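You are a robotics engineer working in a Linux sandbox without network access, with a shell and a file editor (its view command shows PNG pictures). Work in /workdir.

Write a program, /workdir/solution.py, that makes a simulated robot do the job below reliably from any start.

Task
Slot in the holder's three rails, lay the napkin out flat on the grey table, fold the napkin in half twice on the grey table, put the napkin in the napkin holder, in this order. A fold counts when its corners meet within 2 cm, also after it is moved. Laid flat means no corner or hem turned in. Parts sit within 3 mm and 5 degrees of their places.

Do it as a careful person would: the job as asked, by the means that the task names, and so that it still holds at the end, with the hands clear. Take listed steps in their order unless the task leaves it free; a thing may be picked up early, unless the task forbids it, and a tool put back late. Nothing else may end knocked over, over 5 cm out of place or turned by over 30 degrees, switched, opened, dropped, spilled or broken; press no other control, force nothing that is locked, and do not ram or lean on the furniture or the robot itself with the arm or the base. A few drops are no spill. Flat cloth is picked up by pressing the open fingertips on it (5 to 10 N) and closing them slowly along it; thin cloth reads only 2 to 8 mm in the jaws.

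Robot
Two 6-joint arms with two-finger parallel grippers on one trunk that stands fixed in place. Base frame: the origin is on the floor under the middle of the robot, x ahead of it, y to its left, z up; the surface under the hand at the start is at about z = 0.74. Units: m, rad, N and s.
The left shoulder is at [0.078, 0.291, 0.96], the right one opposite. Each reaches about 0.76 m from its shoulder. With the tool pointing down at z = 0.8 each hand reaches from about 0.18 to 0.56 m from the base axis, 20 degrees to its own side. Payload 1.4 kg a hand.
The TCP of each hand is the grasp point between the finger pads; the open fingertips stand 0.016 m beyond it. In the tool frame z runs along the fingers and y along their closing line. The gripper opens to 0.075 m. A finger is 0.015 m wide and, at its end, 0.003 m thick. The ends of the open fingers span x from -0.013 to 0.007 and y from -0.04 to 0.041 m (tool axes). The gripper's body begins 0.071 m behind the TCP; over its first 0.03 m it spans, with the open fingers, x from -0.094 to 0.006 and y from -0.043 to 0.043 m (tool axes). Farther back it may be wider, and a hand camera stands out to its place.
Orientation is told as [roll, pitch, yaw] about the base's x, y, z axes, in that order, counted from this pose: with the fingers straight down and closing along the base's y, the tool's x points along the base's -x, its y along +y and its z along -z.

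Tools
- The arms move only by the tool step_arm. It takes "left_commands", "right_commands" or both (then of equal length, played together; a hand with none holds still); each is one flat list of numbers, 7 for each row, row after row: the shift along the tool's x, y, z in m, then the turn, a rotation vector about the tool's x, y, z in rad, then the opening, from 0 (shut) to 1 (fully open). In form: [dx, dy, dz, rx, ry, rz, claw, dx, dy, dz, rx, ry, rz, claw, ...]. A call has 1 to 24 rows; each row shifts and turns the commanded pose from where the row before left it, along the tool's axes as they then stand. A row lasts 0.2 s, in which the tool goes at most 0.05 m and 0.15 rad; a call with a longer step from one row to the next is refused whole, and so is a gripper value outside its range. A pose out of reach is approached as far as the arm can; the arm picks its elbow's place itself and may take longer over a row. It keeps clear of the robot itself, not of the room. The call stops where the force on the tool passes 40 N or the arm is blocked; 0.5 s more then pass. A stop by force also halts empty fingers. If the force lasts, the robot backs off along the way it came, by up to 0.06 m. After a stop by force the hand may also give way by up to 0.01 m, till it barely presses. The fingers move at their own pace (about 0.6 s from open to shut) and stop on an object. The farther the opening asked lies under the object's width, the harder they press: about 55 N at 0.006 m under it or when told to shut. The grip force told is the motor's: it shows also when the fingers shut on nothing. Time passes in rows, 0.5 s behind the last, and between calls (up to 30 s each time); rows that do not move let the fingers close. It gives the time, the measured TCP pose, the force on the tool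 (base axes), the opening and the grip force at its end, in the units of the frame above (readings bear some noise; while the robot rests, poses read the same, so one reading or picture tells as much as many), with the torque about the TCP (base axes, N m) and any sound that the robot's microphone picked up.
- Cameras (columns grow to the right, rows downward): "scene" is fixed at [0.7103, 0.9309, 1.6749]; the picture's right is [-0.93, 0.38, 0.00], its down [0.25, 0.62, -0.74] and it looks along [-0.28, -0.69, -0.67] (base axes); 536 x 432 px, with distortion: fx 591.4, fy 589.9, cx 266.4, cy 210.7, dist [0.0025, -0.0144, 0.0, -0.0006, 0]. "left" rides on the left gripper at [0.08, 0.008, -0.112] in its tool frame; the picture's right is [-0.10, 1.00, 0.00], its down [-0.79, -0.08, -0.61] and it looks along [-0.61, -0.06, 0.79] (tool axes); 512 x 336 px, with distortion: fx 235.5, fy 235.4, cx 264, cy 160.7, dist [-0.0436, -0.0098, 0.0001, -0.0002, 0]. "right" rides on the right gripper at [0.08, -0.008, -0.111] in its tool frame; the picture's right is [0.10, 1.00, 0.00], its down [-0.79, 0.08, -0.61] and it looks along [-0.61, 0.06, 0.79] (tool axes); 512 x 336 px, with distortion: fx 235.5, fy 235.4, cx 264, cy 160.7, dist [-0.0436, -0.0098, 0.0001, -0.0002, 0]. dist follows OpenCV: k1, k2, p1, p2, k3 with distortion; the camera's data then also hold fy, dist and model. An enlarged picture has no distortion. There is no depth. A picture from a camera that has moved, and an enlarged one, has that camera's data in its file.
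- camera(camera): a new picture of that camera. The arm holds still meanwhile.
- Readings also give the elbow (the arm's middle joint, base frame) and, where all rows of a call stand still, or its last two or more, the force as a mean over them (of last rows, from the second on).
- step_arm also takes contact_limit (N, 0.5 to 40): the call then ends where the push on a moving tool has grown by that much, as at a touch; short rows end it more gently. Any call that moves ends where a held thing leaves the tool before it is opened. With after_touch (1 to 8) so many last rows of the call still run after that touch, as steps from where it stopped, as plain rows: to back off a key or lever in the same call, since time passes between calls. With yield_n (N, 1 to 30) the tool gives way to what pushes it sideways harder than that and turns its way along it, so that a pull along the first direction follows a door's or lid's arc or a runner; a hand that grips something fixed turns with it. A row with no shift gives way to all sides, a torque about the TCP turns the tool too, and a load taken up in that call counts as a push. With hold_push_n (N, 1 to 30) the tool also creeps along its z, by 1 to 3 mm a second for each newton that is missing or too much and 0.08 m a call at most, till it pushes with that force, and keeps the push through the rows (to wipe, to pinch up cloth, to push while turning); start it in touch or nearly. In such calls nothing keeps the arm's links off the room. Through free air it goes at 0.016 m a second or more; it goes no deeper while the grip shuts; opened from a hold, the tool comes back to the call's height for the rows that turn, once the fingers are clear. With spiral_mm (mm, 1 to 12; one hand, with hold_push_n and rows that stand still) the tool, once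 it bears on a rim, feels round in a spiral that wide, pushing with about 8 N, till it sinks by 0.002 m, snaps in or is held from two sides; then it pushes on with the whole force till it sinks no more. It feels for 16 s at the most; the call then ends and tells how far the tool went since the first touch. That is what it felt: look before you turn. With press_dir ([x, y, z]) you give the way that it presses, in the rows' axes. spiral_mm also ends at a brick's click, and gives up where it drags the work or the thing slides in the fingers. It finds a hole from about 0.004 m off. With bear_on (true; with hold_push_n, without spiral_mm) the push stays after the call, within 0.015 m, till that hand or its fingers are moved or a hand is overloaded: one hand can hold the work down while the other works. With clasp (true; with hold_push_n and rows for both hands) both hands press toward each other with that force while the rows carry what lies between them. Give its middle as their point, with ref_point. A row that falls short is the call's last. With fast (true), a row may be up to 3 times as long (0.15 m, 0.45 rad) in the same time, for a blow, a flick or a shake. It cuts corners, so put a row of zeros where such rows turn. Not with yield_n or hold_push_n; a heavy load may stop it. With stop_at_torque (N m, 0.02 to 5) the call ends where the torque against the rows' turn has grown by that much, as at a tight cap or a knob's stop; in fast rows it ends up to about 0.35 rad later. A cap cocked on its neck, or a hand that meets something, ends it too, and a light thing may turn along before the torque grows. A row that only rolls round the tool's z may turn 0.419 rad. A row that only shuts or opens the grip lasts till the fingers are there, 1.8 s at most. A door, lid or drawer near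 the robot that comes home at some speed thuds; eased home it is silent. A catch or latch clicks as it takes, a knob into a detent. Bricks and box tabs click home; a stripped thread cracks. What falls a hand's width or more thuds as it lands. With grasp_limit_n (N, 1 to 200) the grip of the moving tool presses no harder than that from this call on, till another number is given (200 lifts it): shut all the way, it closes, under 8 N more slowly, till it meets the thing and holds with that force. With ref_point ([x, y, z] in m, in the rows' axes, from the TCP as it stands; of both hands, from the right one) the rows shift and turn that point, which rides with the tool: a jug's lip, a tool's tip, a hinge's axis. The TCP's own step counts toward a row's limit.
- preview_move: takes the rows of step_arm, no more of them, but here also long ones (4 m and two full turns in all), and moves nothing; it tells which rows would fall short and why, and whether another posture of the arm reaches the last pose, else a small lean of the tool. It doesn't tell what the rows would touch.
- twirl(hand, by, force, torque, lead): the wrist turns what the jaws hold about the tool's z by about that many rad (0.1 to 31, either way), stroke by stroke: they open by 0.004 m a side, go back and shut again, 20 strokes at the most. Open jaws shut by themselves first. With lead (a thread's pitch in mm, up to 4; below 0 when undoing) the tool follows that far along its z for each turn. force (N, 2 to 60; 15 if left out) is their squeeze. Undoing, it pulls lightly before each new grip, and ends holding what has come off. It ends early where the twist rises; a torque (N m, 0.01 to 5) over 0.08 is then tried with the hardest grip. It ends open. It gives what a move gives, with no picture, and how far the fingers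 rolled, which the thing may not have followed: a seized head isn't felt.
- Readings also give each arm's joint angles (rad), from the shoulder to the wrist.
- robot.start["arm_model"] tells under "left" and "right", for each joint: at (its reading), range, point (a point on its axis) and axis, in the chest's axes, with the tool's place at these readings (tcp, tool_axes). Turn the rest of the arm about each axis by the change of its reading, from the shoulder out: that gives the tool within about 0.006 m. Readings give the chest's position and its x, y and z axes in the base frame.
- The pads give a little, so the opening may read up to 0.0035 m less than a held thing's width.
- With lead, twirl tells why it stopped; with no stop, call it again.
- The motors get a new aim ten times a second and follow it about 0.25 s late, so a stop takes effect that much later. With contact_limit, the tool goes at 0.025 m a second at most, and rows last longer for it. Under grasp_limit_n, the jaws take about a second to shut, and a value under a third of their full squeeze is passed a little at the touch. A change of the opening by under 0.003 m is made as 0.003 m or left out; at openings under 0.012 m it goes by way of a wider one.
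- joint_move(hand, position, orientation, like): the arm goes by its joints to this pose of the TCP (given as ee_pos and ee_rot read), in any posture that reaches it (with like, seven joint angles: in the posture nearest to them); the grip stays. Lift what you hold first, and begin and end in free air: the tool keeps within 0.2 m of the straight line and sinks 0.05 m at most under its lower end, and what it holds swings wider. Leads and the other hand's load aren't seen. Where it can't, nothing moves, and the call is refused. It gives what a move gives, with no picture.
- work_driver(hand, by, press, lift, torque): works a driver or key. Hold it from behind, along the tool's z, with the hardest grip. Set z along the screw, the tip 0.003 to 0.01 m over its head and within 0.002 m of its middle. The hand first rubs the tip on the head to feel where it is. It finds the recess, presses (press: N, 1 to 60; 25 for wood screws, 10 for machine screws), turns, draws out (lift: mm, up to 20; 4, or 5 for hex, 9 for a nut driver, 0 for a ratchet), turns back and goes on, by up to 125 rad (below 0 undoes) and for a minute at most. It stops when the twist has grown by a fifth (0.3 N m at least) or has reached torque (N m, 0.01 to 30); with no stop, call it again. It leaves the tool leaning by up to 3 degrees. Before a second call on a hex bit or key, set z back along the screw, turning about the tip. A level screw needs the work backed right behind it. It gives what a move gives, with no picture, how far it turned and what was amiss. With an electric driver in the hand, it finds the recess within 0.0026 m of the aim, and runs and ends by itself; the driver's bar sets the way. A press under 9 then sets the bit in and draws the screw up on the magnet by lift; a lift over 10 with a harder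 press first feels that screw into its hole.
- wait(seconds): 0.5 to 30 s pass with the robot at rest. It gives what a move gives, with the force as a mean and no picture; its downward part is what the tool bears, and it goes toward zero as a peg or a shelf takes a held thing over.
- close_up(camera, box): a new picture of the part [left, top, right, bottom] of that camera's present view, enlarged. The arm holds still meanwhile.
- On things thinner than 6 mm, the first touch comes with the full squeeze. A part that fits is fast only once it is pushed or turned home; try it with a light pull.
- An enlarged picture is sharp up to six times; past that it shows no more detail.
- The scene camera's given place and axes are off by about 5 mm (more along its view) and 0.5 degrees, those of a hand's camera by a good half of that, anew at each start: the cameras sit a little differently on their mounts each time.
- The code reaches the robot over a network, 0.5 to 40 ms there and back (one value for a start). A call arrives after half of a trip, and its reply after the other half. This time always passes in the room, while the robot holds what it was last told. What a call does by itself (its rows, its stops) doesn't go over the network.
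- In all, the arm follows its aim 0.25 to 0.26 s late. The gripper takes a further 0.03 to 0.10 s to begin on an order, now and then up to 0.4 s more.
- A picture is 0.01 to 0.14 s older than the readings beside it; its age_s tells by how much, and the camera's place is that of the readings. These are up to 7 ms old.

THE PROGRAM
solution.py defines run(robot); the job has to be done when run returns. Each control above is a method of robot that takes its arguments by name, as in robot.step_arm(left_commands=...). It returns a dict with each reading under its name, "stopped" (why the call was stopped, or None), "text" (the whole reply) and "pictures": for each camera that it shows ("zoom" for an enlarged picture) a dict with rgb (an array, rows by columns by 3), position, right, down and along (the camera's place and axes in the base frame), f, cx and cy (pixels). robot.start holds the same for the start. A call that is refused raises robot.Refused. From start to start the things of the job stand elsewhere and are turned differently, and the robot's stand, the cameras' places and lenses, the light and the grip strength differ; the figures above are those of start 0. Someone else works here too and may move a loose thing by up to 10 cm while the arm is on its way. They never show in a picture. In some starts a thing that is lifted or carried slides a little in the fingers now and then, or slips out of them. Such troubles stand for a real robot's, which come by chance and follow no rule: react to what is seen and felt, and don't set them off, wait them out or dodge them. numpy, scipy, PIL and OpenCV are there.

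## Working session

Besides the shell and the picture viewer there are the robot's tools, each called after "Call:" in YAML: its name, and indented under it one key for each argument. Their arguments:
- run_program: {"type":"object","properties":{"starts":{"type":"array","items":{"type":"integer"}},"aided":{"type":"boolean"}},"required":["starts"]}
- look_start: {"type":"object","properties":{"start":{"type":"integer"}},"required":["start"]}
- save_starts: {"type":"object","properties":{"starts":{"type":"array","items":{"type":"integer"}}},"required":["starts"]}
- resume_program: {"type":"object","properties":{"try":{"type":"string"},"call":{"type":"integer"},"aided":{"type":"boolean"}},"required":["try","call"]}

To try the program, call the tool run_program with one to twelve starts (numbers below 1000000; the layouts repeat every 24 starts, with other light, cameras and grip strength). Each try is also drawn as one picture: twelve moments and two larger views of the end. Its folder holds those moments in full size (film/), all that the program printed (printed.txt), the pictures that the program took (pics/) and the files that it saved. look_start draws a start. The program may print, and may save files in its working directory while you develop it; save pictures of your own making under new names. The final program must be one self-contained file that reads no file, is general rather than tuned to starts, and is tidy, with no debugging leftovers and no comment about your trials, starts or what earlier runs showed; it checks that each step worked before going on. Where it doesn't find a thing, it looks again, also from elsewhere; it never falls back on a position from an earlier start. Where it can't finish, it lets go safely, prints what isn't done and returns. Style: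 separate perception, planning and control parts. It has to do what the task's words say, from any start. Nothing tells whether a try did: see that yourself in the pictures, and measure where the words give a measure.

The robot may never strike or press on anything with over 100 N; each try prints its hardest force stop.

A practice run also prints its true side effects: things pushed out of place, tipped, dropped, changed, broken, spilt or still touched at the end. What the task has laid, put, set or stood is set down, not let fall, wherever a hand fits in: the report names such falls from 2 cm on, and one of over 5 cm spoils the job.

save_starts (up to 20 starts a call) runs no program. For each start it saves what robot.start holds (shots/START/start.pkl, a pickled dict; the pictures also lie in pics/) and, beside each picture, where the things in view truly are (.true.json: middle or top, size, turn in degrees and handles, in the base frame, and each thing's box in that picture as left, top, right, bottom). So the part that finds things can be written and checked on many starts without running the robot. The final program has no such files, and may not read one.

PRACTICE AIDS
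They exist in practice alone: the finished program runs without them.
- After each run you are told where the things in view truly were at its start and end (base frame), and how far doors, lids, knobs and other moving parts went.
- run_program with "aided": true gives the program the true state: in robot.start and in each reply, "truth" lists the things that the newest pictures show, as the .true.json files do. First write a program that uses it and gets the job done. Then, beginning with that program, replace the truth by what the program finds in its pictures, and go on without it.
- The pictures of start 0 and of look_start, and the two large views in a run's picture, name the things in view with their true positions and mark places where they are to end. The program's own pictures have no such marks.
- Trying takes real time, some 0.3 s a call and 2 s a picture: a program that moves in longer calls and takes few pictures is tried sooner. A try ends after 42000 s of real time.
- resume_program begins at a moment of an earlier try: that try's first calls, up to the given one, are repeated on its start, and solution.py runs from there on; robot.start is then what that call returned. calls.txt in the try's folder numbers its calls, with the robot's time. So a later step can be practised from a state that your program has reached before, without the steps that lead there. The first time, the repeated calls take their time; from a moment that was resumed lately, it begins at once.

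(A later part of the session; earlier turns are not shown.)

View /workdir/view/scenes0.png

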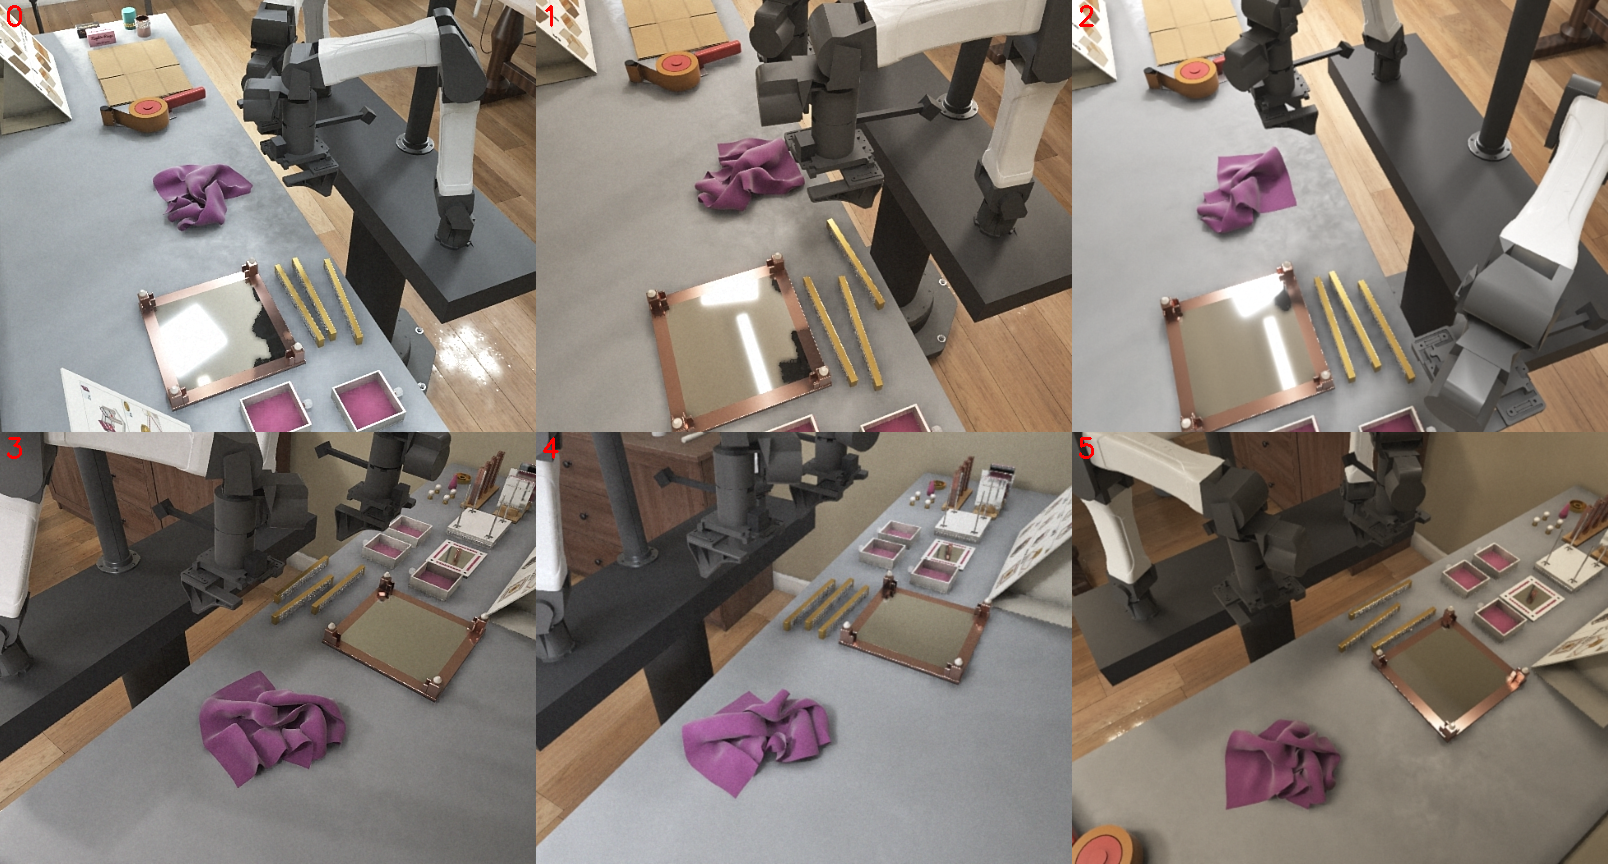

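View /workdir/view/scenes1.png

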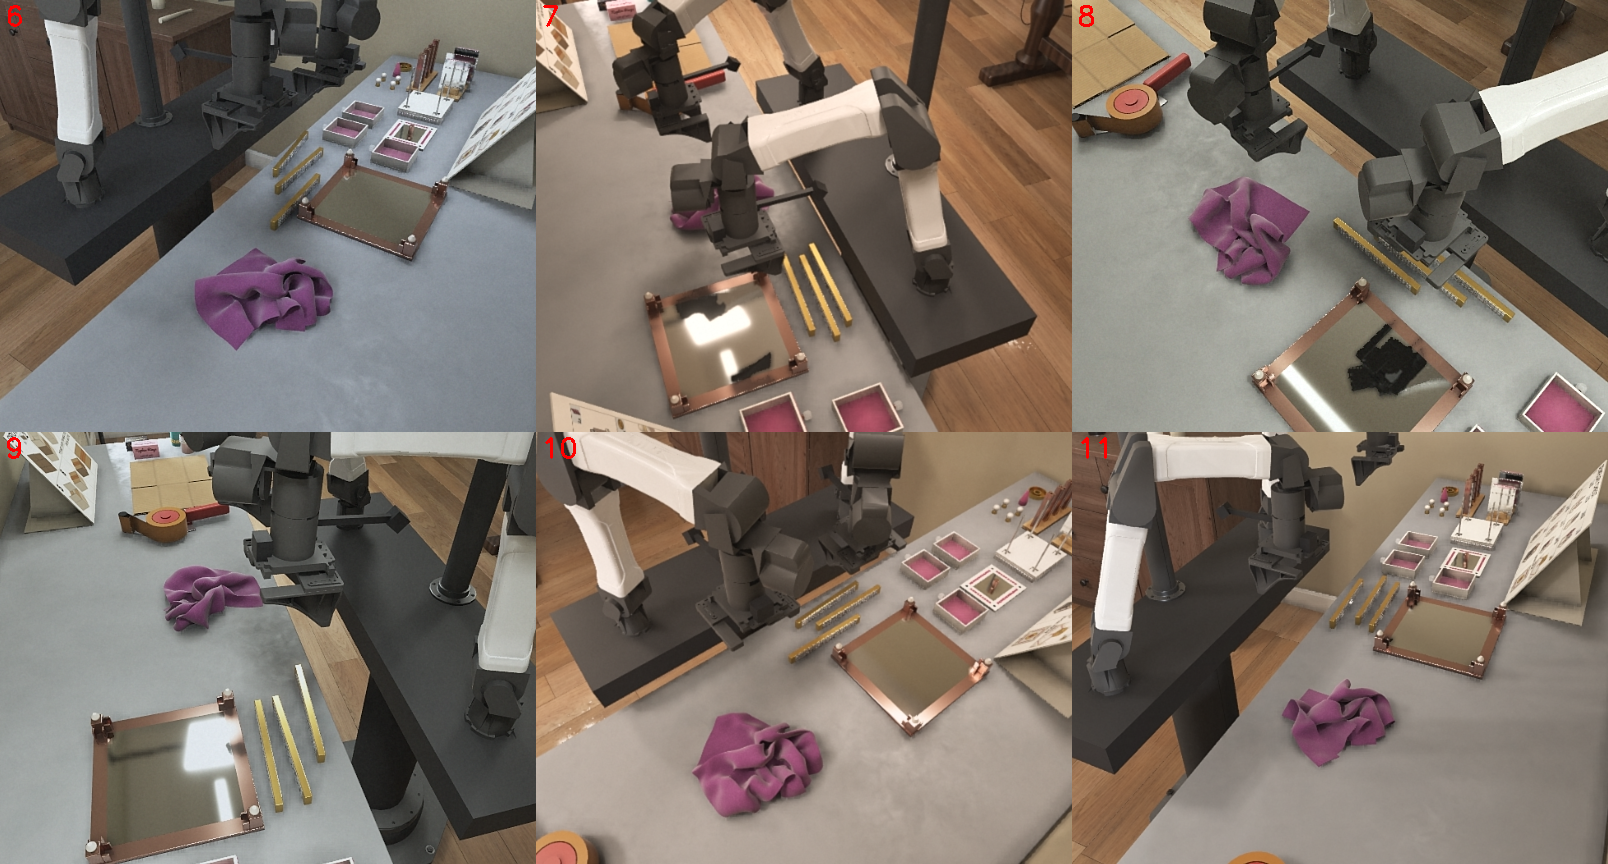

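View /workdir/view/scenes2.png

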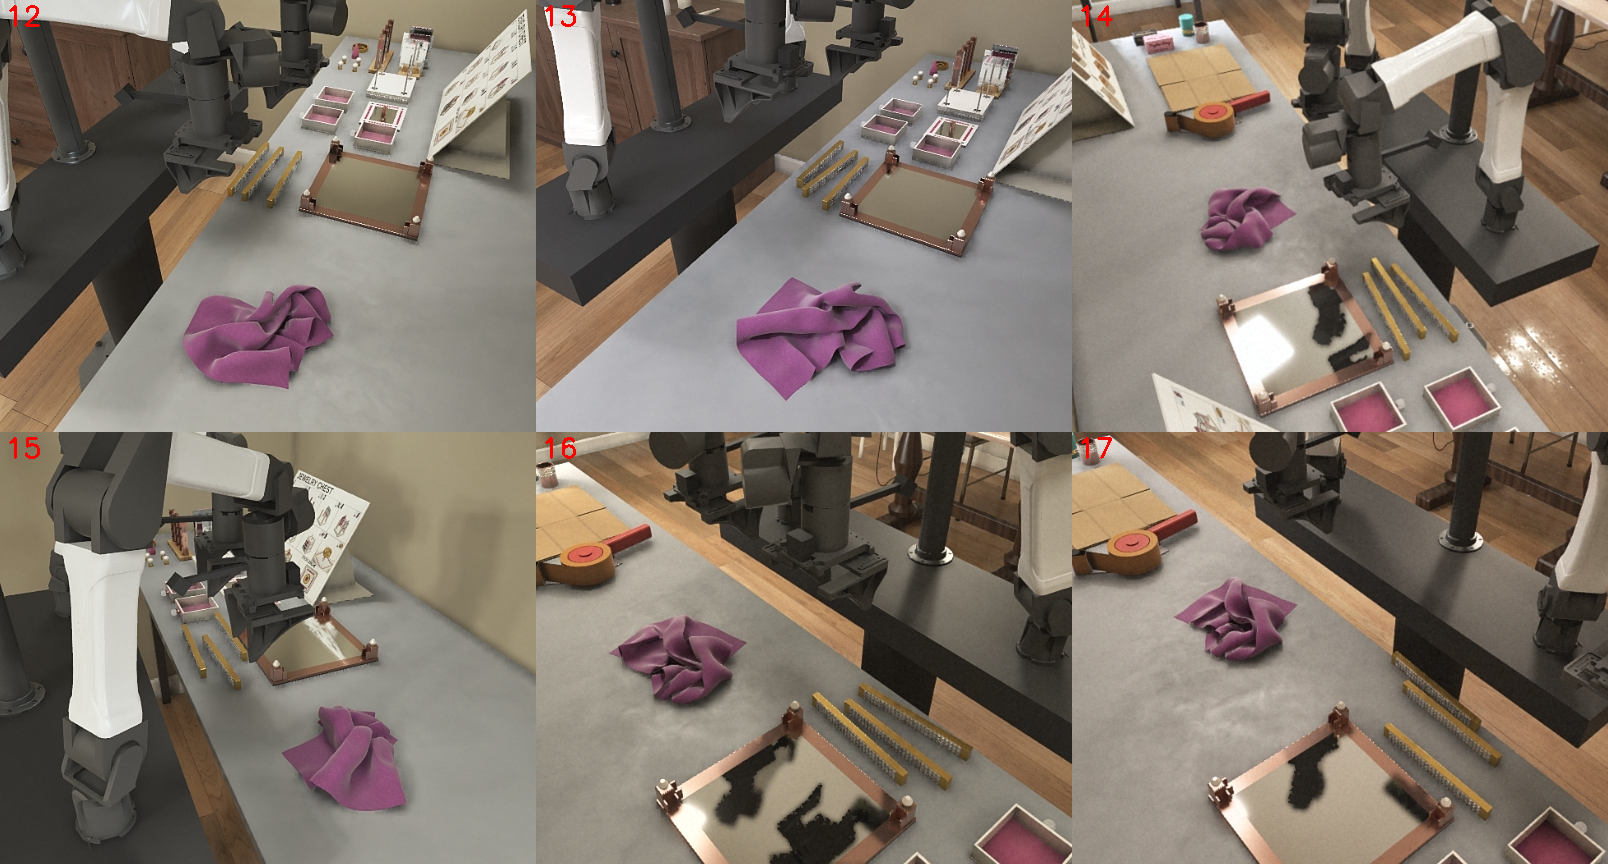

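View /workdir/view/scenes3.png

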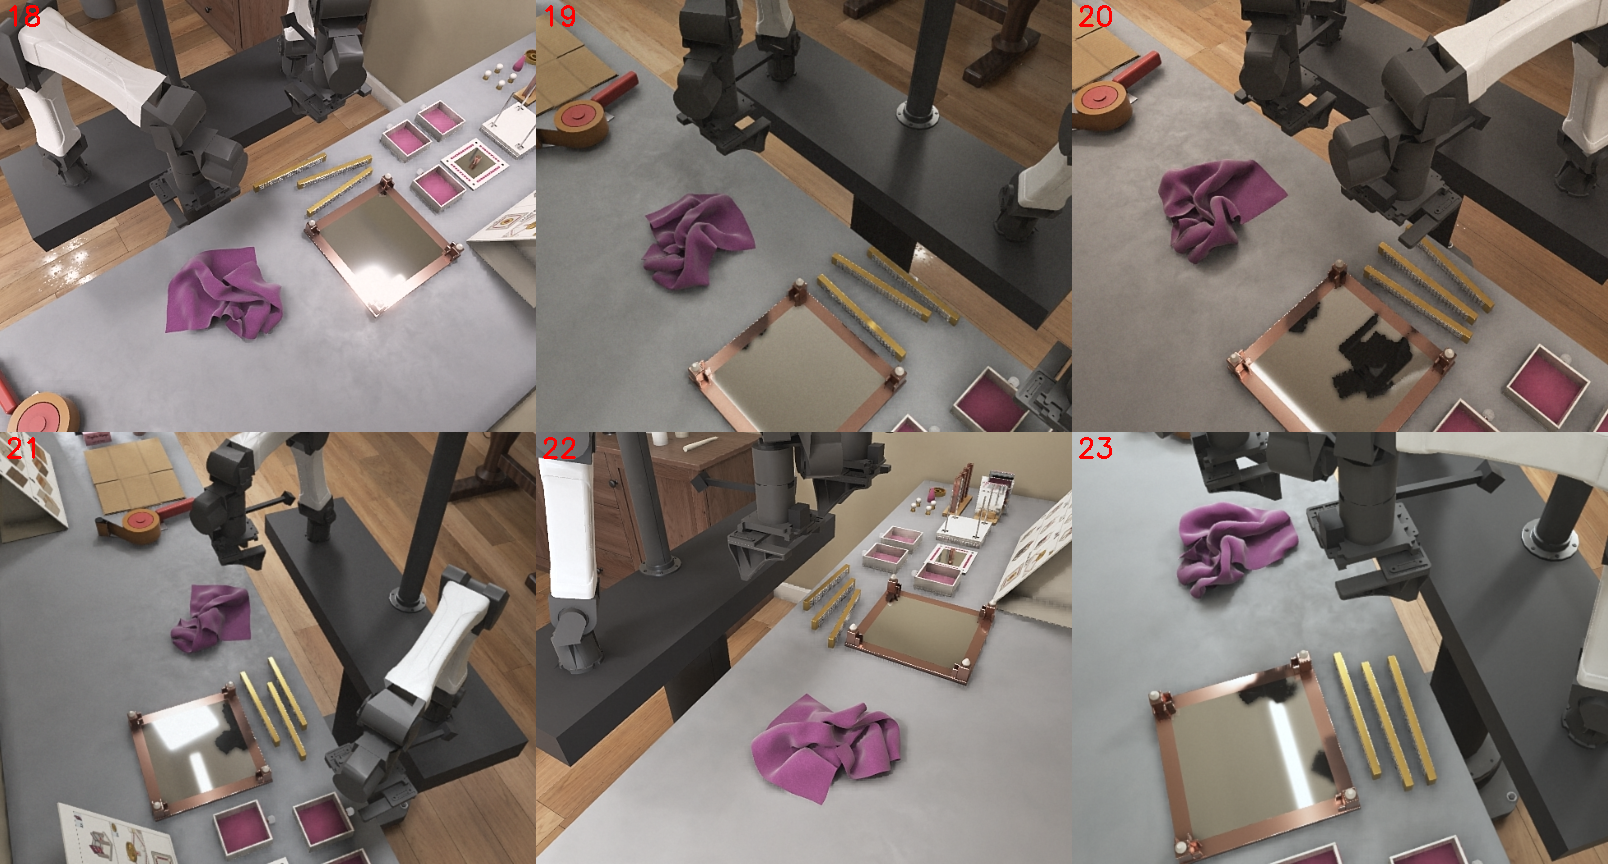

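```bash
cd /workdir; cat > solution.py <<'EOF'
import numpy as np, pickle
def proj(p, X):
    d=np.array(X)-p['position']; z=d@p['along']
    return np.array([p['cx']+p['f']*(d@p['right'])/z, p['cy']+p['f']*(d@p['down'])/z])
def run(robot):
    print(dir(robot))
    t=robot.start['truth']
    print(t)
    p=robot.start['pictures']['scene']
    things=t if isinstance(t,list) else t['scene']
    h=[x for x in things if x['name']=='napkin holder' and 'top' in x][0]['top']
    out={}
    for sx in (-1,1):
        for sy in (-1,1):
            c=proj(p,[h[0]+sx*0.112,h[1]+sy*0.112,0.765])
            box=[int(c[0]-45),int(c[1]-36),int(c[0]+45),int(c[1]+36)]
            try:
                r=robot.close_up(camera='scene',box=box)
                print(r['text']); print({k:(v if k!='rgb' else v.shape) for k,v in r['pictures']['zoom'].items()})
            except robot.Refused as e: print('refused',e)
    rl=[x for x in things if x['name']=='rhinestone rail'][1]['centre']
    c=proj(p,rl)
    r=robot.close_up(camera='scene',box=[int(c[0]-70),int(c[1]-56),int(c[0]+70),int(c[1]+56)])
    r=robot.close_up(camera='scene',box=[0,0,536,432])
    print(r['pictures']['zoom']['rgb'].shape)
    r=robot.close_up(camera='left',box=[0,0,512,336])
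    print(r['pictures']['zoom']['rgb'].shape)
    r=robot.camera(camera='left')
    print(r.keys(), r['text'])
EOF
```

```text
(no output)
```

Call:
run_program:
  starts: [18,12]
  aided: true

```text
start 18: the program ran to its end; ended at 0 s after 8 calls; force stops 0; side effects: none; picture: runs/003_start18/film.png
truly, at the start (base frame, m): rhinestone rail middle [0.264, 0.147, 0.752], turned 85.0 degrees; rhinestone rail middle [0.327, 0.24, 0.752], turned 79.0 degrees; rhinestone rail middle [0.381, 0.214, 0.752], turned -87.0 degrees; napkin middle [0.459, -0.144, 0.755], its own corners [[0.508, -0.11, 0.741], [0.546, -0.179, 0.751], [0.445, -0.303, 0.741], [0.383, -0.04, 0.741]], 37% lying open; grey table top [0.595, -0.07, 0.74], turned -90.0 degrees; napkin holder top [0.54, 0.205, 0.748], turned -90.0 degrees; napkin holder middle [0.54, 0.205, 0.766], turned -90.0 degrees; little drawer middle [0.344, 0.455, 0.755], turned -90.0 degrees; little drawer middle [0.499, 0.415, 0.755], turned -90.0 degrees
truly, at the end (base frame, m): rhinestone rail middle [0.264, 0.147, 0.752], turned 85.0 degrees; rhinestone rail middle [0.327, 0.24, 0.752], turned 79.0 degrees; rhinestone rail middle [0.381, 0.214, 0.752], turned -87.0 degrees; napkin middle [0.459, -0.144, 0.755], its own corners [[0.508, -0.11, 0.741], [0.546, -0.179, 0.751], [0.445, -0.303, 0.741], [0.383, -0.04, 0.741]], 37% lying open; grey table top [0.595, -0.07, 0.74], turned -90.0 degrees; napkin holder top [0.54, 0.205, 0.748], turned -90.0 degrees; napkin holder middle [0.54, 0.205, 0.766], turned -90.0 degrees; little drawer middle [0.344, 0.455, 0.755], turned -90.0 degrees; little drawer middle [0.499, 0.415, 0.755], turned -90.0 degrees
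l', 'centre': [0.327, 0.24, 0.752], 'size': [0.208, 0.012, 0.024], 'yaw': 79.0, 'tilt': 0, 'foot_top_z': [0.74, 0.764]}, {'name': 'rhinestone rail', 'centre': [0.381, 0.214, 0.752], 'size': [0.208, 0.012, 0.024], 'yaw': -87.0, 'tilt': 0, 'foot_top_z': [0.74, 0.764]}, {'name': 'napkin', 'centre': [0.459, -0.144, 0.755], 'corners': [[0.33, -0.176, 0.749], [0.445, -0.303, 0.741], [0.562, -0.099, 0.751], [0.383, -0.04, 0.741]], 'top_z': 0.793, 'own_corners': [[0.508, -0.11, 0.741], [0.546, -0.179, 0.751], [0.445, -0.303, 0.741], [0.383, -0.04, 0.741]], 'lies_open': 0.37}, {'name': 'grey table', 'top': [0.595, -0.07, 0.74], 'size': [2.41, 0.69], 'yaw': -90.0}, {'name': 'napkin holder', 'top': [0.54, 0.205, 0.748], 'size': [0.208, 0.208], 'yaw': -90.0}, {'name': 'napkin holder', 'centre': [0.54, 0.205, 0.766], 'size': [0.254, 0.254, 0.052], 'yaw': -90.0, 'tilt': 0, 'foot_top_z': [0.74, 0.792]}, {'name': 'little drawer', 'centre': [0.344, 0.455, 0.755], 'size': [0.088, 0.115, 0.031], 'yaw': -90.0, 'tilt': 0, 'foot_top_z': [0.74, 0.771]}, {'name': 'little drawer', 'centre': [0.499, 0.415, 0.755], 'size': [0.088, 0.115, 0.031], 'yaw': -90.0, 'tilt': 0, 'foot_top_z': [0.74, 0.771]}]
5.95 times; it has an f, cx and cy of its own
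{'position': array([ 0.7674, -0.253 ,  1.6313]), 'right': array([0.556 , 0.8312, 0.    ]), 'down': array([ 0.7168, -0.4794, -0.5063]), 'along': array([-0.4209,  0.2815, -0.8623]), 'f': 2545.8, 'cx': 14.1, 'cy': 143.4, 'age_s': 0.109, 'rgb': (434, 536, 3)}
5.95 times; it has an f, cx and cy of its own
{'position': array([ 0.7674, -0.253 ,  1.6313]), 'right': array([0.556 , 0.8312, 0.    ]), 'down': array([ 0.7168, -0.4794, -0.5063]), 'along': array([-0.4209,  0.2815, -0.8623]), 'f': 2545.8, 'cx': -420.4, 'cy': 412.1, 'age_s': 0.129, 'rgb': (434, 536, 3)}
5.95 times; it has an f, cx and cy of its own
{'position': array([ 0.7674, -0.253 ,  1.6313]), 'right': array([0.556 , 0.8312, 0.    ]), 'down': array([ 0.7168, -0.4794, -0.5063]), 'along': array([-0.4209,  0.2815, -0.8623]), 'f': 2545.8, 'cx': -367.1, 'cy': -322.6, 'age_s': 0.116, 'rgb': (434, 536, 3)}
5.93 times; it has an f, cx and cy of its own
{'position': array([ 0.7674, -0.253 ,  1.6313]), 'right': array([0.556 , 0.8312, 0.    ]), 'down': array([ 0.7168, -0.4794, -0.5063]), 'along': array([-0.4209,  0.2815, -0.8623]), 'f': 2536.5, 'cx': -816.3, 'cy': 0.6, 'age_s': 0.112, 'rgb': (434, 536, 3)}
(434, 536, 3)
(333, 512, 3)
dict_keys(['stopped', 'text', 'taken', 'truth', 'pictures']) taken

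start 12: the program ran to its end; ended at 0 s after 8 calls; force stops 0; side effects: none; picture: runs/003_start12/film.png
truly, at the start (base frame, m): rhinestone rail middle [0.295, 0.217, 0.752], turned -94.0 degrees; rhinestone rail middle [0.351, 0.216, 0.752], turned -90.0 degrees; rhinestone rail middle [0.256, 0.222, 0.752], turned 88.0 degrees; napkin middle [0.469, -0.187, 0.756], its own corners [[0.496, -0.141, 0.741], [0.572, -0.163, 0.755], [0.533, -0.271, 0.741], [0.351, -0.172, 0.741]], 31% lying open; grey table top [0.595, -0.02, 0.74], turned -90.0 degrees; napkin holder top [0.54, 0.255, 0.748], turned -90.0 degrees; napkin holder middle [0.54, 0.255, 0.766], turned -90.0 degrees; little drawer middle [0.344, 0.505, 0.755], turned -90.0 degrees; little drawer middle [0.499, 0.465, 0.755], turned -90.0 degrees; little drawer middle [0.344, 0.63, 0.755], turned -90.0 degrees
truly, at the end (base frame, m): rhinestone rail middle [0.295, 0.217, 0.752], turned -94.0 degrees; rhinestone rail middle [0.351, 0.216, 0.752], turned -90.0 degrees; rhinestone rail middle [0.256, 0.222, 0.752], turned 88.0 degrees; napkin middle [0.469, -0.187, 0.756], its own corners [[0.496, -0.141, 0.741], [0.572, -0.163, 0.755], [0.533, -0.271, 0.741], [0.351, -0.172, 0.741]], 31% lying open; grey table top [0.595, -0.02, 0.74], turned -90.0 degrees; napkin holder top [0.54, 0.255, 0.748], turned -90.0 degrees; napkin holder middle [0.54, 0.255, 0.766], turned -90.0 degrees; little drawer middle [0.344, 0.505, 0.755], turned -90.0 degrees; little drawer middle [0.499, 0.465, 0.755], turned -90.0 degrees; little drawer middle [0.344, 0.63, 0.755], turned -90.0 degrees
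, 'centre': [0.256, 0.222, 0.752], 'size': [0.208, 0.012, 0.024], 'yaw': 88.0, 'tilt': 0, 'foot_top_z': [0.74, 0.764]}, {'name': 'napkin', 'centre': [0.469, -0.187, 0.756], 'corners': [[0.339, -0.161, 0.741], [0.392, -0.296, 0.756], [0.533, -0.271, 0.741], [0.529, -0.101, 0.778]], 'top_z': 0.791, 'own_corners': [[0.496, -0.141, 0.741], [0.572, -0.163, 0.755], [0.533, -0.271, 0.741], [0.351, -0.172, 0.741]], 'lies_open': 0.31}, {'name': 'grey table', 'top': [0.595, -0.02, 0.74], 'size': [2.41, 0.69], 'yaw': -90.0}, {'name': 'napkin holder', 'top': [0.54, 0.255, 0.748], 'size': [0.208, 0.208], 'yaw': -90.0}, {'name': 'napkin holder', 'centre': [0.54, 0.255, 0.766], 'size': [0.254, 0.254, 0.052], 'yaw': -90.0, 'tilt': 0, 'foot_top_z': [0.74, 0.792]}, {'name': 'little drawer', 'centre': [0.344, 0.505, 0.755], 'size': [0.088, 0.115, 0.031], 'yaw': -90.0, 'tilt': 0, 'foot_top_z': [0.74, 0.771]}, {'name': 'little drawer', 'centre': [0.499, 0.465, 0.755], 'size': [0.088, 0.115, 0.031], 'yaw': -90.0, 'tilt': 0, 'foot_top_z': [0.74, 0.771]}, {'name': 'little drawer', 'centre': [0.344, 0.63, 0.755], 'size': [0.088, 0.115, 0.031], 'yaw': -90.0, 'tilt': 0, 'foot_top_z': [0.74, 0.771]}]
5.95 times; it has an f, cx and cy of its own
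{'position': array([ 0.6315, -0.611 ,  1.3954]), 'right': array([0.9271, 0.3748, 0.    ]), 'down': array([ 0.2436, -0.6025, -0.76  ]), 'along': array([-0.2849,  0.7046, -0.6499]), 'f': 2783.5, 'cx': 8.2, 'cy': 286.6, 'age_s': 0.036, 'rgb': (434, 536, 3)}
5.95 times; it has an f, cx and cy of its own
{'position': array([ 0.6315, -0.611 ,  1.3954]), 'right': array([0.9271, 0.3748, 0.    ]), 'down': array([ 0.2436, -0.6025, -0.76  ]), 'along': array([-0.2849,  0.7046, -0.6499]), 'f': 2783.5, 'cx': -158.3, 'cy': 603.1, 'age_s': 0.046, 'rgb': (434, 536, 3)}
5.95 times; it has an f, cx and cy of its own
{'position': array([ 0.6315, -0.611 ,  1.3954]), 'right': array([0.9271, 0.3748, 0.    ]), 'down': array([ 0.2436, -0.6025, -0.76  ]), 'along': array([-0.2849,  0.7046, -0.6499]), 'f': 2781.0, 'cx': -628.1, 'cy': 131.7, 'age_s': 0.023, 'rgb': (434, 536, 3)}
5.95 times; it has an f, cx and cy of its own
{'position': array([ 0.6315, -0.611 ,  1.3954]), 'right': array([0.9271, 0.3748, 0.    ]), 'down': array([ 0.2436, -0.6025, -0.76  ]), 'along': array([-0.2849,  0.7046, -0.6499]), 'f': 2781.0, 'cx': -711.8, 'cy': 489.5, 'age_s': 0.033, 'rgb': (434, 536, 3)}
(434, 536, 3)
(333, 512, 3)
dict_keys(['stopped', 'text', 'taken', 'truth', 'pictures']) taken
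```

Call:
look_start:
  start: 18

```text
time_s: 0.0
left_ee_pos: [0.2929, 0.1593, 1.0224]
left_ee_rot: [-0.011, 0.007, -0.005]
left_wrist_force: [-0.6, 0.0, -0.1]
left_torque: [-0.02, 0.0, -0.01]
left_gripper_width: 0.0751
left_gripper_force: 0.0
left_joint angles: [0.464, 0.162, 0.0, 1.482, 1.499, 1.559, 0.459]
left_elbow: [0.116, 0.272, 1.221]
right_ee_pos: [0.3043, -0.1301, 0.9542]
right_ee_rot: [0.005, 0.007, 0.016]
right_wrist_force: [-0.7, 0.8, 0.3]
right_torque: [-0.01, 0.01, 0.02]
right_gripper_width: 0.0751
right_gripper_force: 0.0
right_joint angles: [0.531, 0.246, 0.0, 1.651, 1.248, 1.562, 0.513]
right_elbow: [0.1331, -0.2573, 1.216]
chest position: [0.0, 0.0001, 0.9601]
chest axes: [[1.0, 0.0004, 0.0], [-0.0004, 1.0, 0.0], [0.0, 0.0, 1.0]]
pictures: runs/004_start18/pics/000_scene.png, runs/004_start18/pics/000_right.png, runs/004_start18/pics/000_left.png
```

```bash
cd /workdir; ls -R runs/003_start18; cat runs/003_start18/calls.txt; head -c 1500 runs/003_start18/printed.txt; cat > grid.py <<'EOF'
import sys, cv2, numpy as np
def grid(files, out, cols=3, scale=1.0, label=True):
    ims=[cv2.imread(f) if isinstance(f,str) else f for f in files]
    if scale!=1: ims=[cv2.resize(i,None,fx=scale,fy=scale,interpolation=cv2.INTER_AREA if scale<1 else cv2.INTER_CUBIC) for i in ims]
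    h=max(i.shape[0] for i in ims); w=max(i.shape[1] for i in ims)
    rows=(len(ims)+cols-1)//cols
    g=np.zeros((rows*h,min(cols,len(ims))*w,3),np.uint8)
    for k,i in enumerate(ims):
        i=i.copy()
        if label and isinstance(files[k],str): cv2.putText(i,files[k].split('/')[-1][:-4],(3,14),0,0.5,(0,255,255),1)
        g[k//cols*h:k//cols*h+i.shape[0],k%cols*w:k%cols*w+i.shape[1]]=i
    cv2.imwrite(out,g)
if __name__=='__main__':
    grid(sys.argv[4:],sys.argv[1],int(sys.argv[2]),float(sys.argv[3]))
EOF
python3 grid.py view/a.png 3 1 $(ls runs/003_start18/pics/*zoom*.png | head -6); python3 grid.py view/b.png 3 1 $(ls runs/003_start12/pics/*zoom*.png | head -6)
```

```text
runs/003_start18:
calls.txt
film
film.png
pics
printed.txt
solution.py

runs/003_start18/film:
00_0s.png
01_0s.png
02_0s.png
03_0s.png
04_0s.png
05_0s.png
06_0s.png
07_0s.png
08_0s.png
09_0s.png
10_0s.png
11_0s.png

runs/003_start18/pics:
000_left.json
000_left.png
000_right.json
000_right.png
000_scene.json
000_scene.png
001_zoom.json
001_zoom.png
002_zoom.json
002_zoom.png
003_zoom.json
003_zoom.png
004_zoom.json
004_zoom.png
005_zoom.json
005_zoom.png
006_zoom.json
006_zoom.png
007_zoom.json
007_zoom.png
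008_left.json
008_left.png
1 0.0 s close_up
2 0.1 s close_up
3 0.1 s close_up
4 0.1 s close_up
5 0.1 s close_up
6 0.1 s close_up
7 0.2 s close_up
8 0.2 s camera
['Refused', '__class__', '__copy__', '__deepcopy__', '__delattr__', '__dict__', '__dir__', '__doc__', '__eq__', '__firstlineno__', '__format__', '__ge__', '__getattr__', '__getattribute__', '__getstate__', '__gt__', '__hash__', '__init__', '__init_subclass__', '__le__', '__lt__', '__module__', '__ne__', '__new__', '__reduce__', '__reduce_ex__', '__repr__', '__setattr__', '__sizeof__', '__static_attributes__', '__str__', '__subclasshook__', '__weakref__', '_answer', '_n', 'start']
[{'name': 'rhinestone rail', 'centre': [0.264, 0.147, 0.752], 'size': [0.208, 0.012, 0.024], 'yaw': 85.0, 'tilt': 0, 'foot_top_z': [0.74, 0.764]}, {'name': 'rhinestone rail', 'centre': [0.327, 0.24, 0.752], 'size': [0.208, 0.012, 0.024], 'yaw': 79.0, 'tilt': 0, 'foot_top_z': [0.74, 0.764]}, {'name': 'rhinestone rail', 'centre': [0.381, 0.214, 0.752], 'size': [0.208, 0.012, 0.024], 'yaw': -87.0, 'tilt': 0, 'foot_top_z': [0.74, 0.764]}, {'name': 'napkin', 'centre': [0.459, -0.144, 0.755], 'corners': [[0.33, -0.176, 0.749], [0.445, -0.303, 0.741], [0.562, -0.099, 0.751], [0.383, -0.04, 0.741]], 'top_z': 0.793, 'own_corners': [[0.508, -0.11, 0.741], [0.546, -0.179, 0.751], [0.445, -0.303, 0.741], [0.383, -0.04, 0.741]], 'lies_open': 0.37}, {'name': 'grey table', 'top': [0.595, -0.07, 0.74], 'size': [2.41, 0.69], 'yaw': -90.0}, {'name': 'napkin holder', 'top': [0.54, 0.205, 0.748], 'size': [0.208, 0.208], 'yaw': -90.0}, {'name': 'napkin holder', 'centre': [0.54, 0.205, 0.766], 'size': [0.254, 0.254, 0.052
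```

View /workdir/view/a.png

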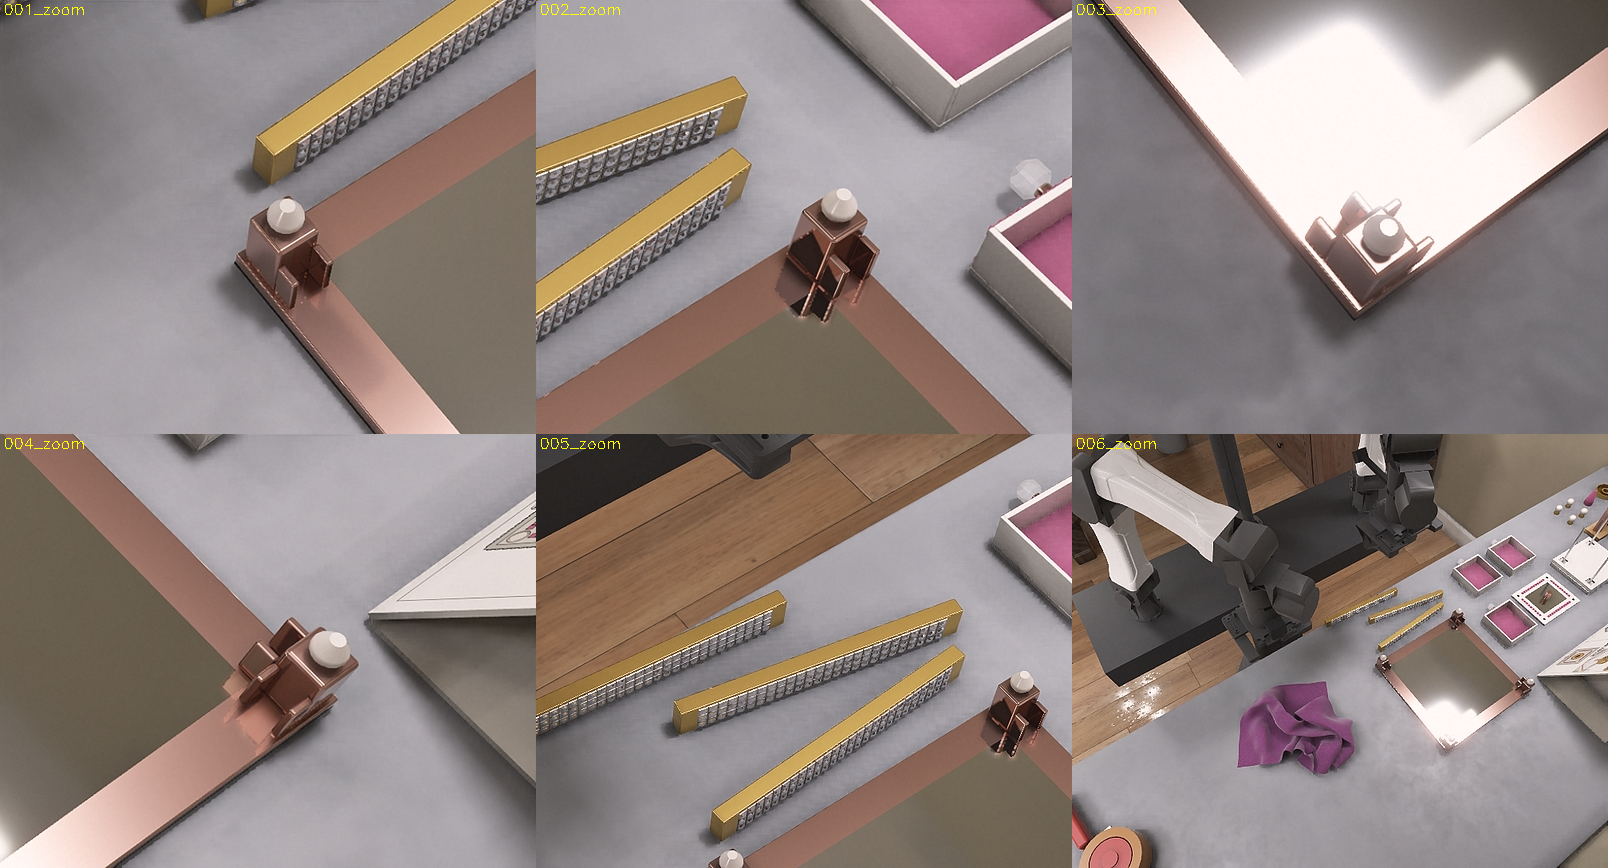

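View /workdir/view/b.png

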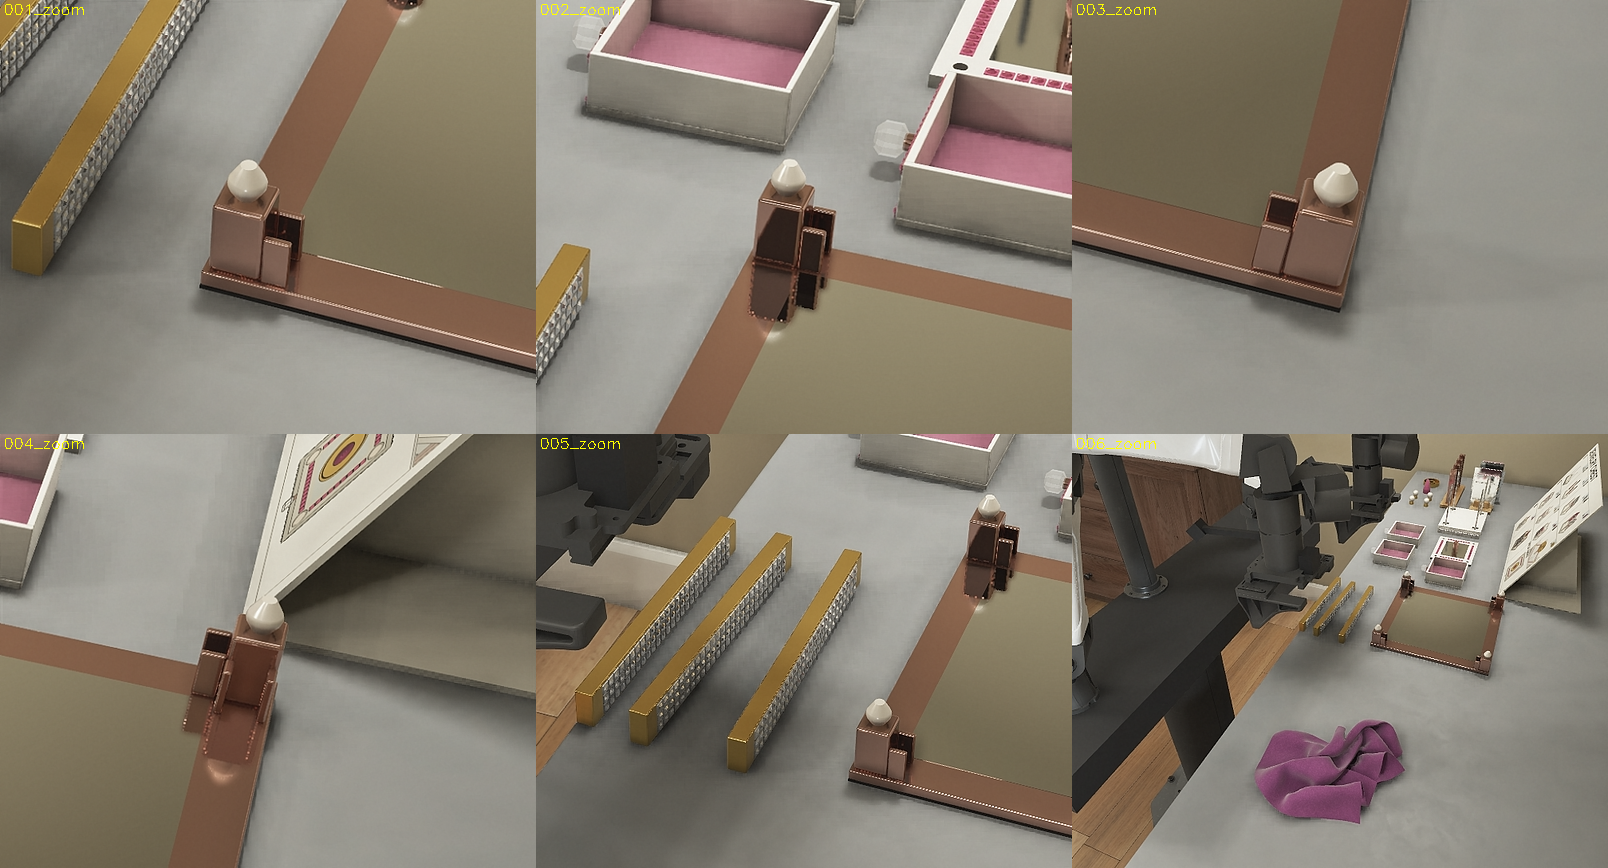

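View /workdir/runs/003_start18/film.png

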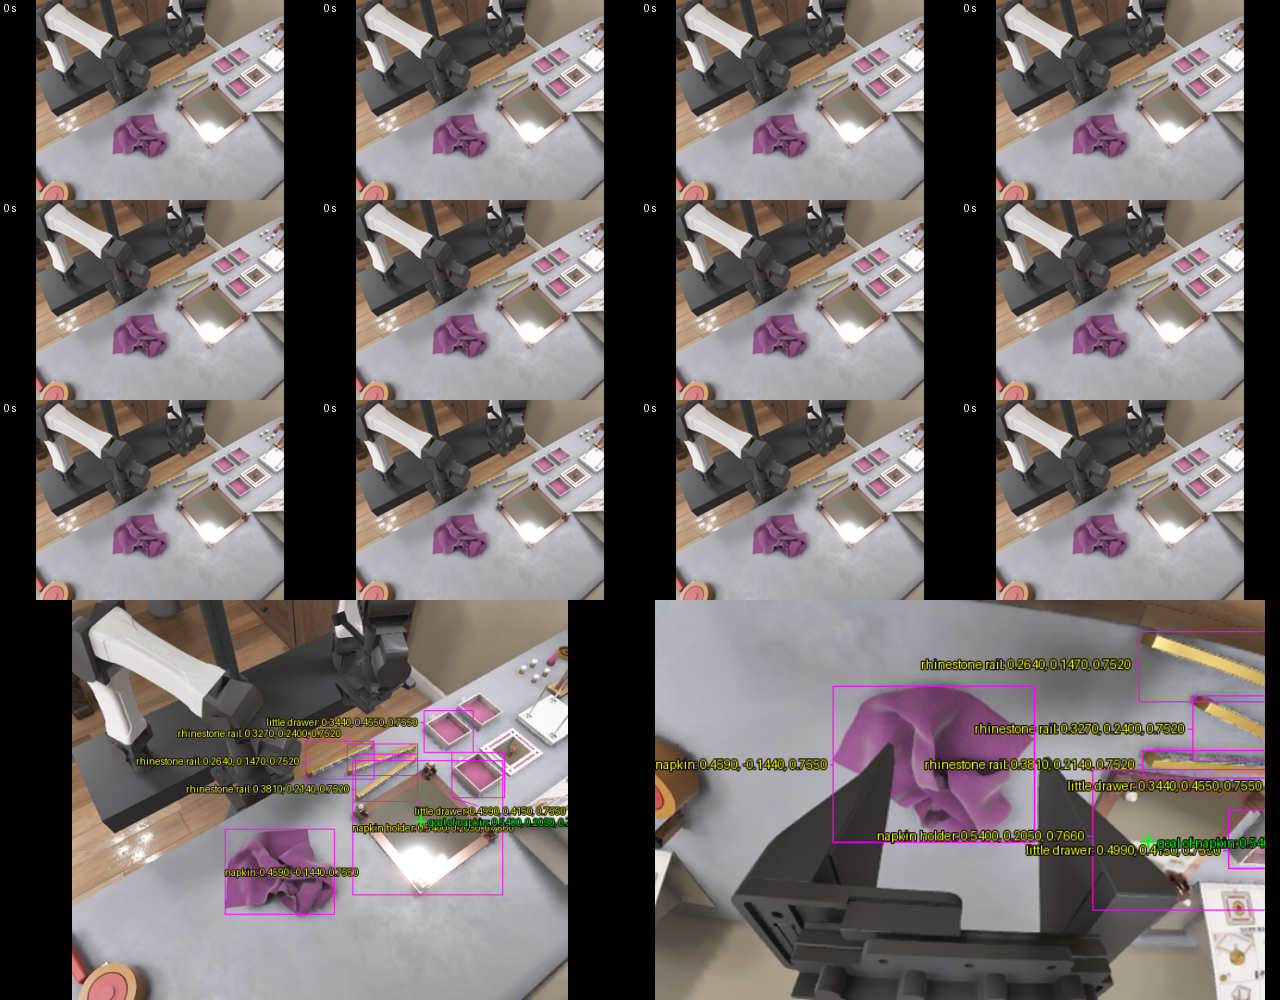

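```bash
cd /workdir; mkdir -p parts; cat > parts/base0.py <<'EOF'
import time, pickle, os
import numpy as np, cv2
from scipy.spatial.transform import Rotation
np.set_printoptions(precision=4, suppress=True, linewidth=170)
DOWN = np.diag([-1.0, 1.0, -1.0])
def rot(v): return Rotation.from_rotvec(np.asarray(v,float)).as_matrix()
def rotvec(R): return Rotation.from_matrix(R).as_rotvec()
def from_rpy(r): return Rotation.from_euler('xyz', r).as_matrix() @ DOWN
def to_rpy(R): return Rotation.from_matrix(R @ DOWN).as_euler('xyz')
def pose(r, h): return np.array(r[h+'_ee_pos']), from_rpy(r[h+'_ee_rot'])
def rows_between(p0,R0,p1,R1,g,n):
    out=[]; w=rotvec(R0.T@R1); R=R0
    for i in range(n):
        out.append([*(R.T@((p1-p0)/n)), *(w/n), g]); R=R@rot(w/n)
    return out
def proj(p, X):
    d=np.array(X)-p['position']; z=d@p['along']
    return np.stack([p['cx']+p['f']*(d@p['right'])/z, p['cy']+p['f']*(d@p['down'])/z],-1)
EOF
cat parts/base0.py > solution.py; cat >> solution.py <<'EOF'
def run(robot):
    print(os.getcwd(), os.path.exists('/workdir/grid.py'))
    r=robot.start
    def show(tag,r,t0):
        print(tag,'t',r['time_s'],'real %.2f'%(time.time()-t0),r['left_ee_pos'],r['left_ee_rot'],r['left_wrist_force'],r['stopped'],list(r.get('pictures',{})))
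    p,R=pose(r,'left')
    for i in range(3):
        t0=time.time(); r=robot.step_arm(left_commands=[0,0,0,0,0,0,1]); show('zero',r,t0)
    print(r['text']); print(r.keys())
    for i in range(3):
        t0=time.time(); r=robot.step_arm(left_commands=[0,0,0.02,0,0,0,1]); show('down 2cm',r,t0)
    for i in range(5):
        t0=time.time(); r=robot.step_arm(left_commands=[0,0,-0.002,0,0,0,1]); show('up 2mm',r,t0)
    for i in range(5):
        t0=time.time(); r=robot.step_arm(left_commands=[0,0.002,0,0,0,0,1]); show('y 2mm',r,t0)
    for i in range(5):
        t0=time.time(); r=robot.step_arm(left_commands=[0,-0.002,0,0,0,0,1]); show('y -2mm',r,t0)
    for i in range(5):
        t0=time.time(); r=robot.step_arm(left_commands=[-0.002,0,0,0,0,0,1]); show('x 2mm',r,t0)
    t0=time.time(); r=robot.wait(seconds=2); show('wait',r,t0)
    t0=time.time(); r=robot.step_arm(left_commands=[-0.005,0.004,0,0,0,0,1]*24); show('long',r,t0)
    t0=time.time(); r=robot.wait(seconds=2); show('wait',r,t0)
    for i in range(3):
        t0=time.time(); r=robot.step_arm(left_commands=[0,0,0,0,0,0,1]); show('zero',r,t0)
    q=robot.preview_move(left_commands=[-0.02,0,0.005,0,0,0,1]*20); print(q)
    t0=time.time(); q=robot.camera(camera='left'); print(time.time()-t0)
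    t0=time.time(); q=robot.camera(camera='scene'); print(time.time()-t0)
    t0=time.time(); q=robot.close_up(camera='scene',box=[100,100,300,300]); print(time.time()-t0,q['pictures']['zoom']['rgb'].shape,q['text'])
    t0=time.time(); q=robot.close_up(camera='scene',box=[100,100,400,150]); print(time.time()-t0,q['pictures']['zoom']['rgb'].shape,q['text'])
    t0=time.time(); q=robot.close_up(camera='left',box=[100,100,150,300]); print(time.time()-t0,q['pictures']['zoom']['rgb'].shape,q['text'])
    try:
        q=robot.close_up(camera='left',box=[-100,-100,150,100]); print(time.time()-t0,q['pictures']['zoom']['rgb'].shape,q['text'],q['pictures']['zoom']['cx'],q['pictures']['zoom']['f'])
    except robot.Refused as e: print(e)
EOF
```

```text
(no output)
```

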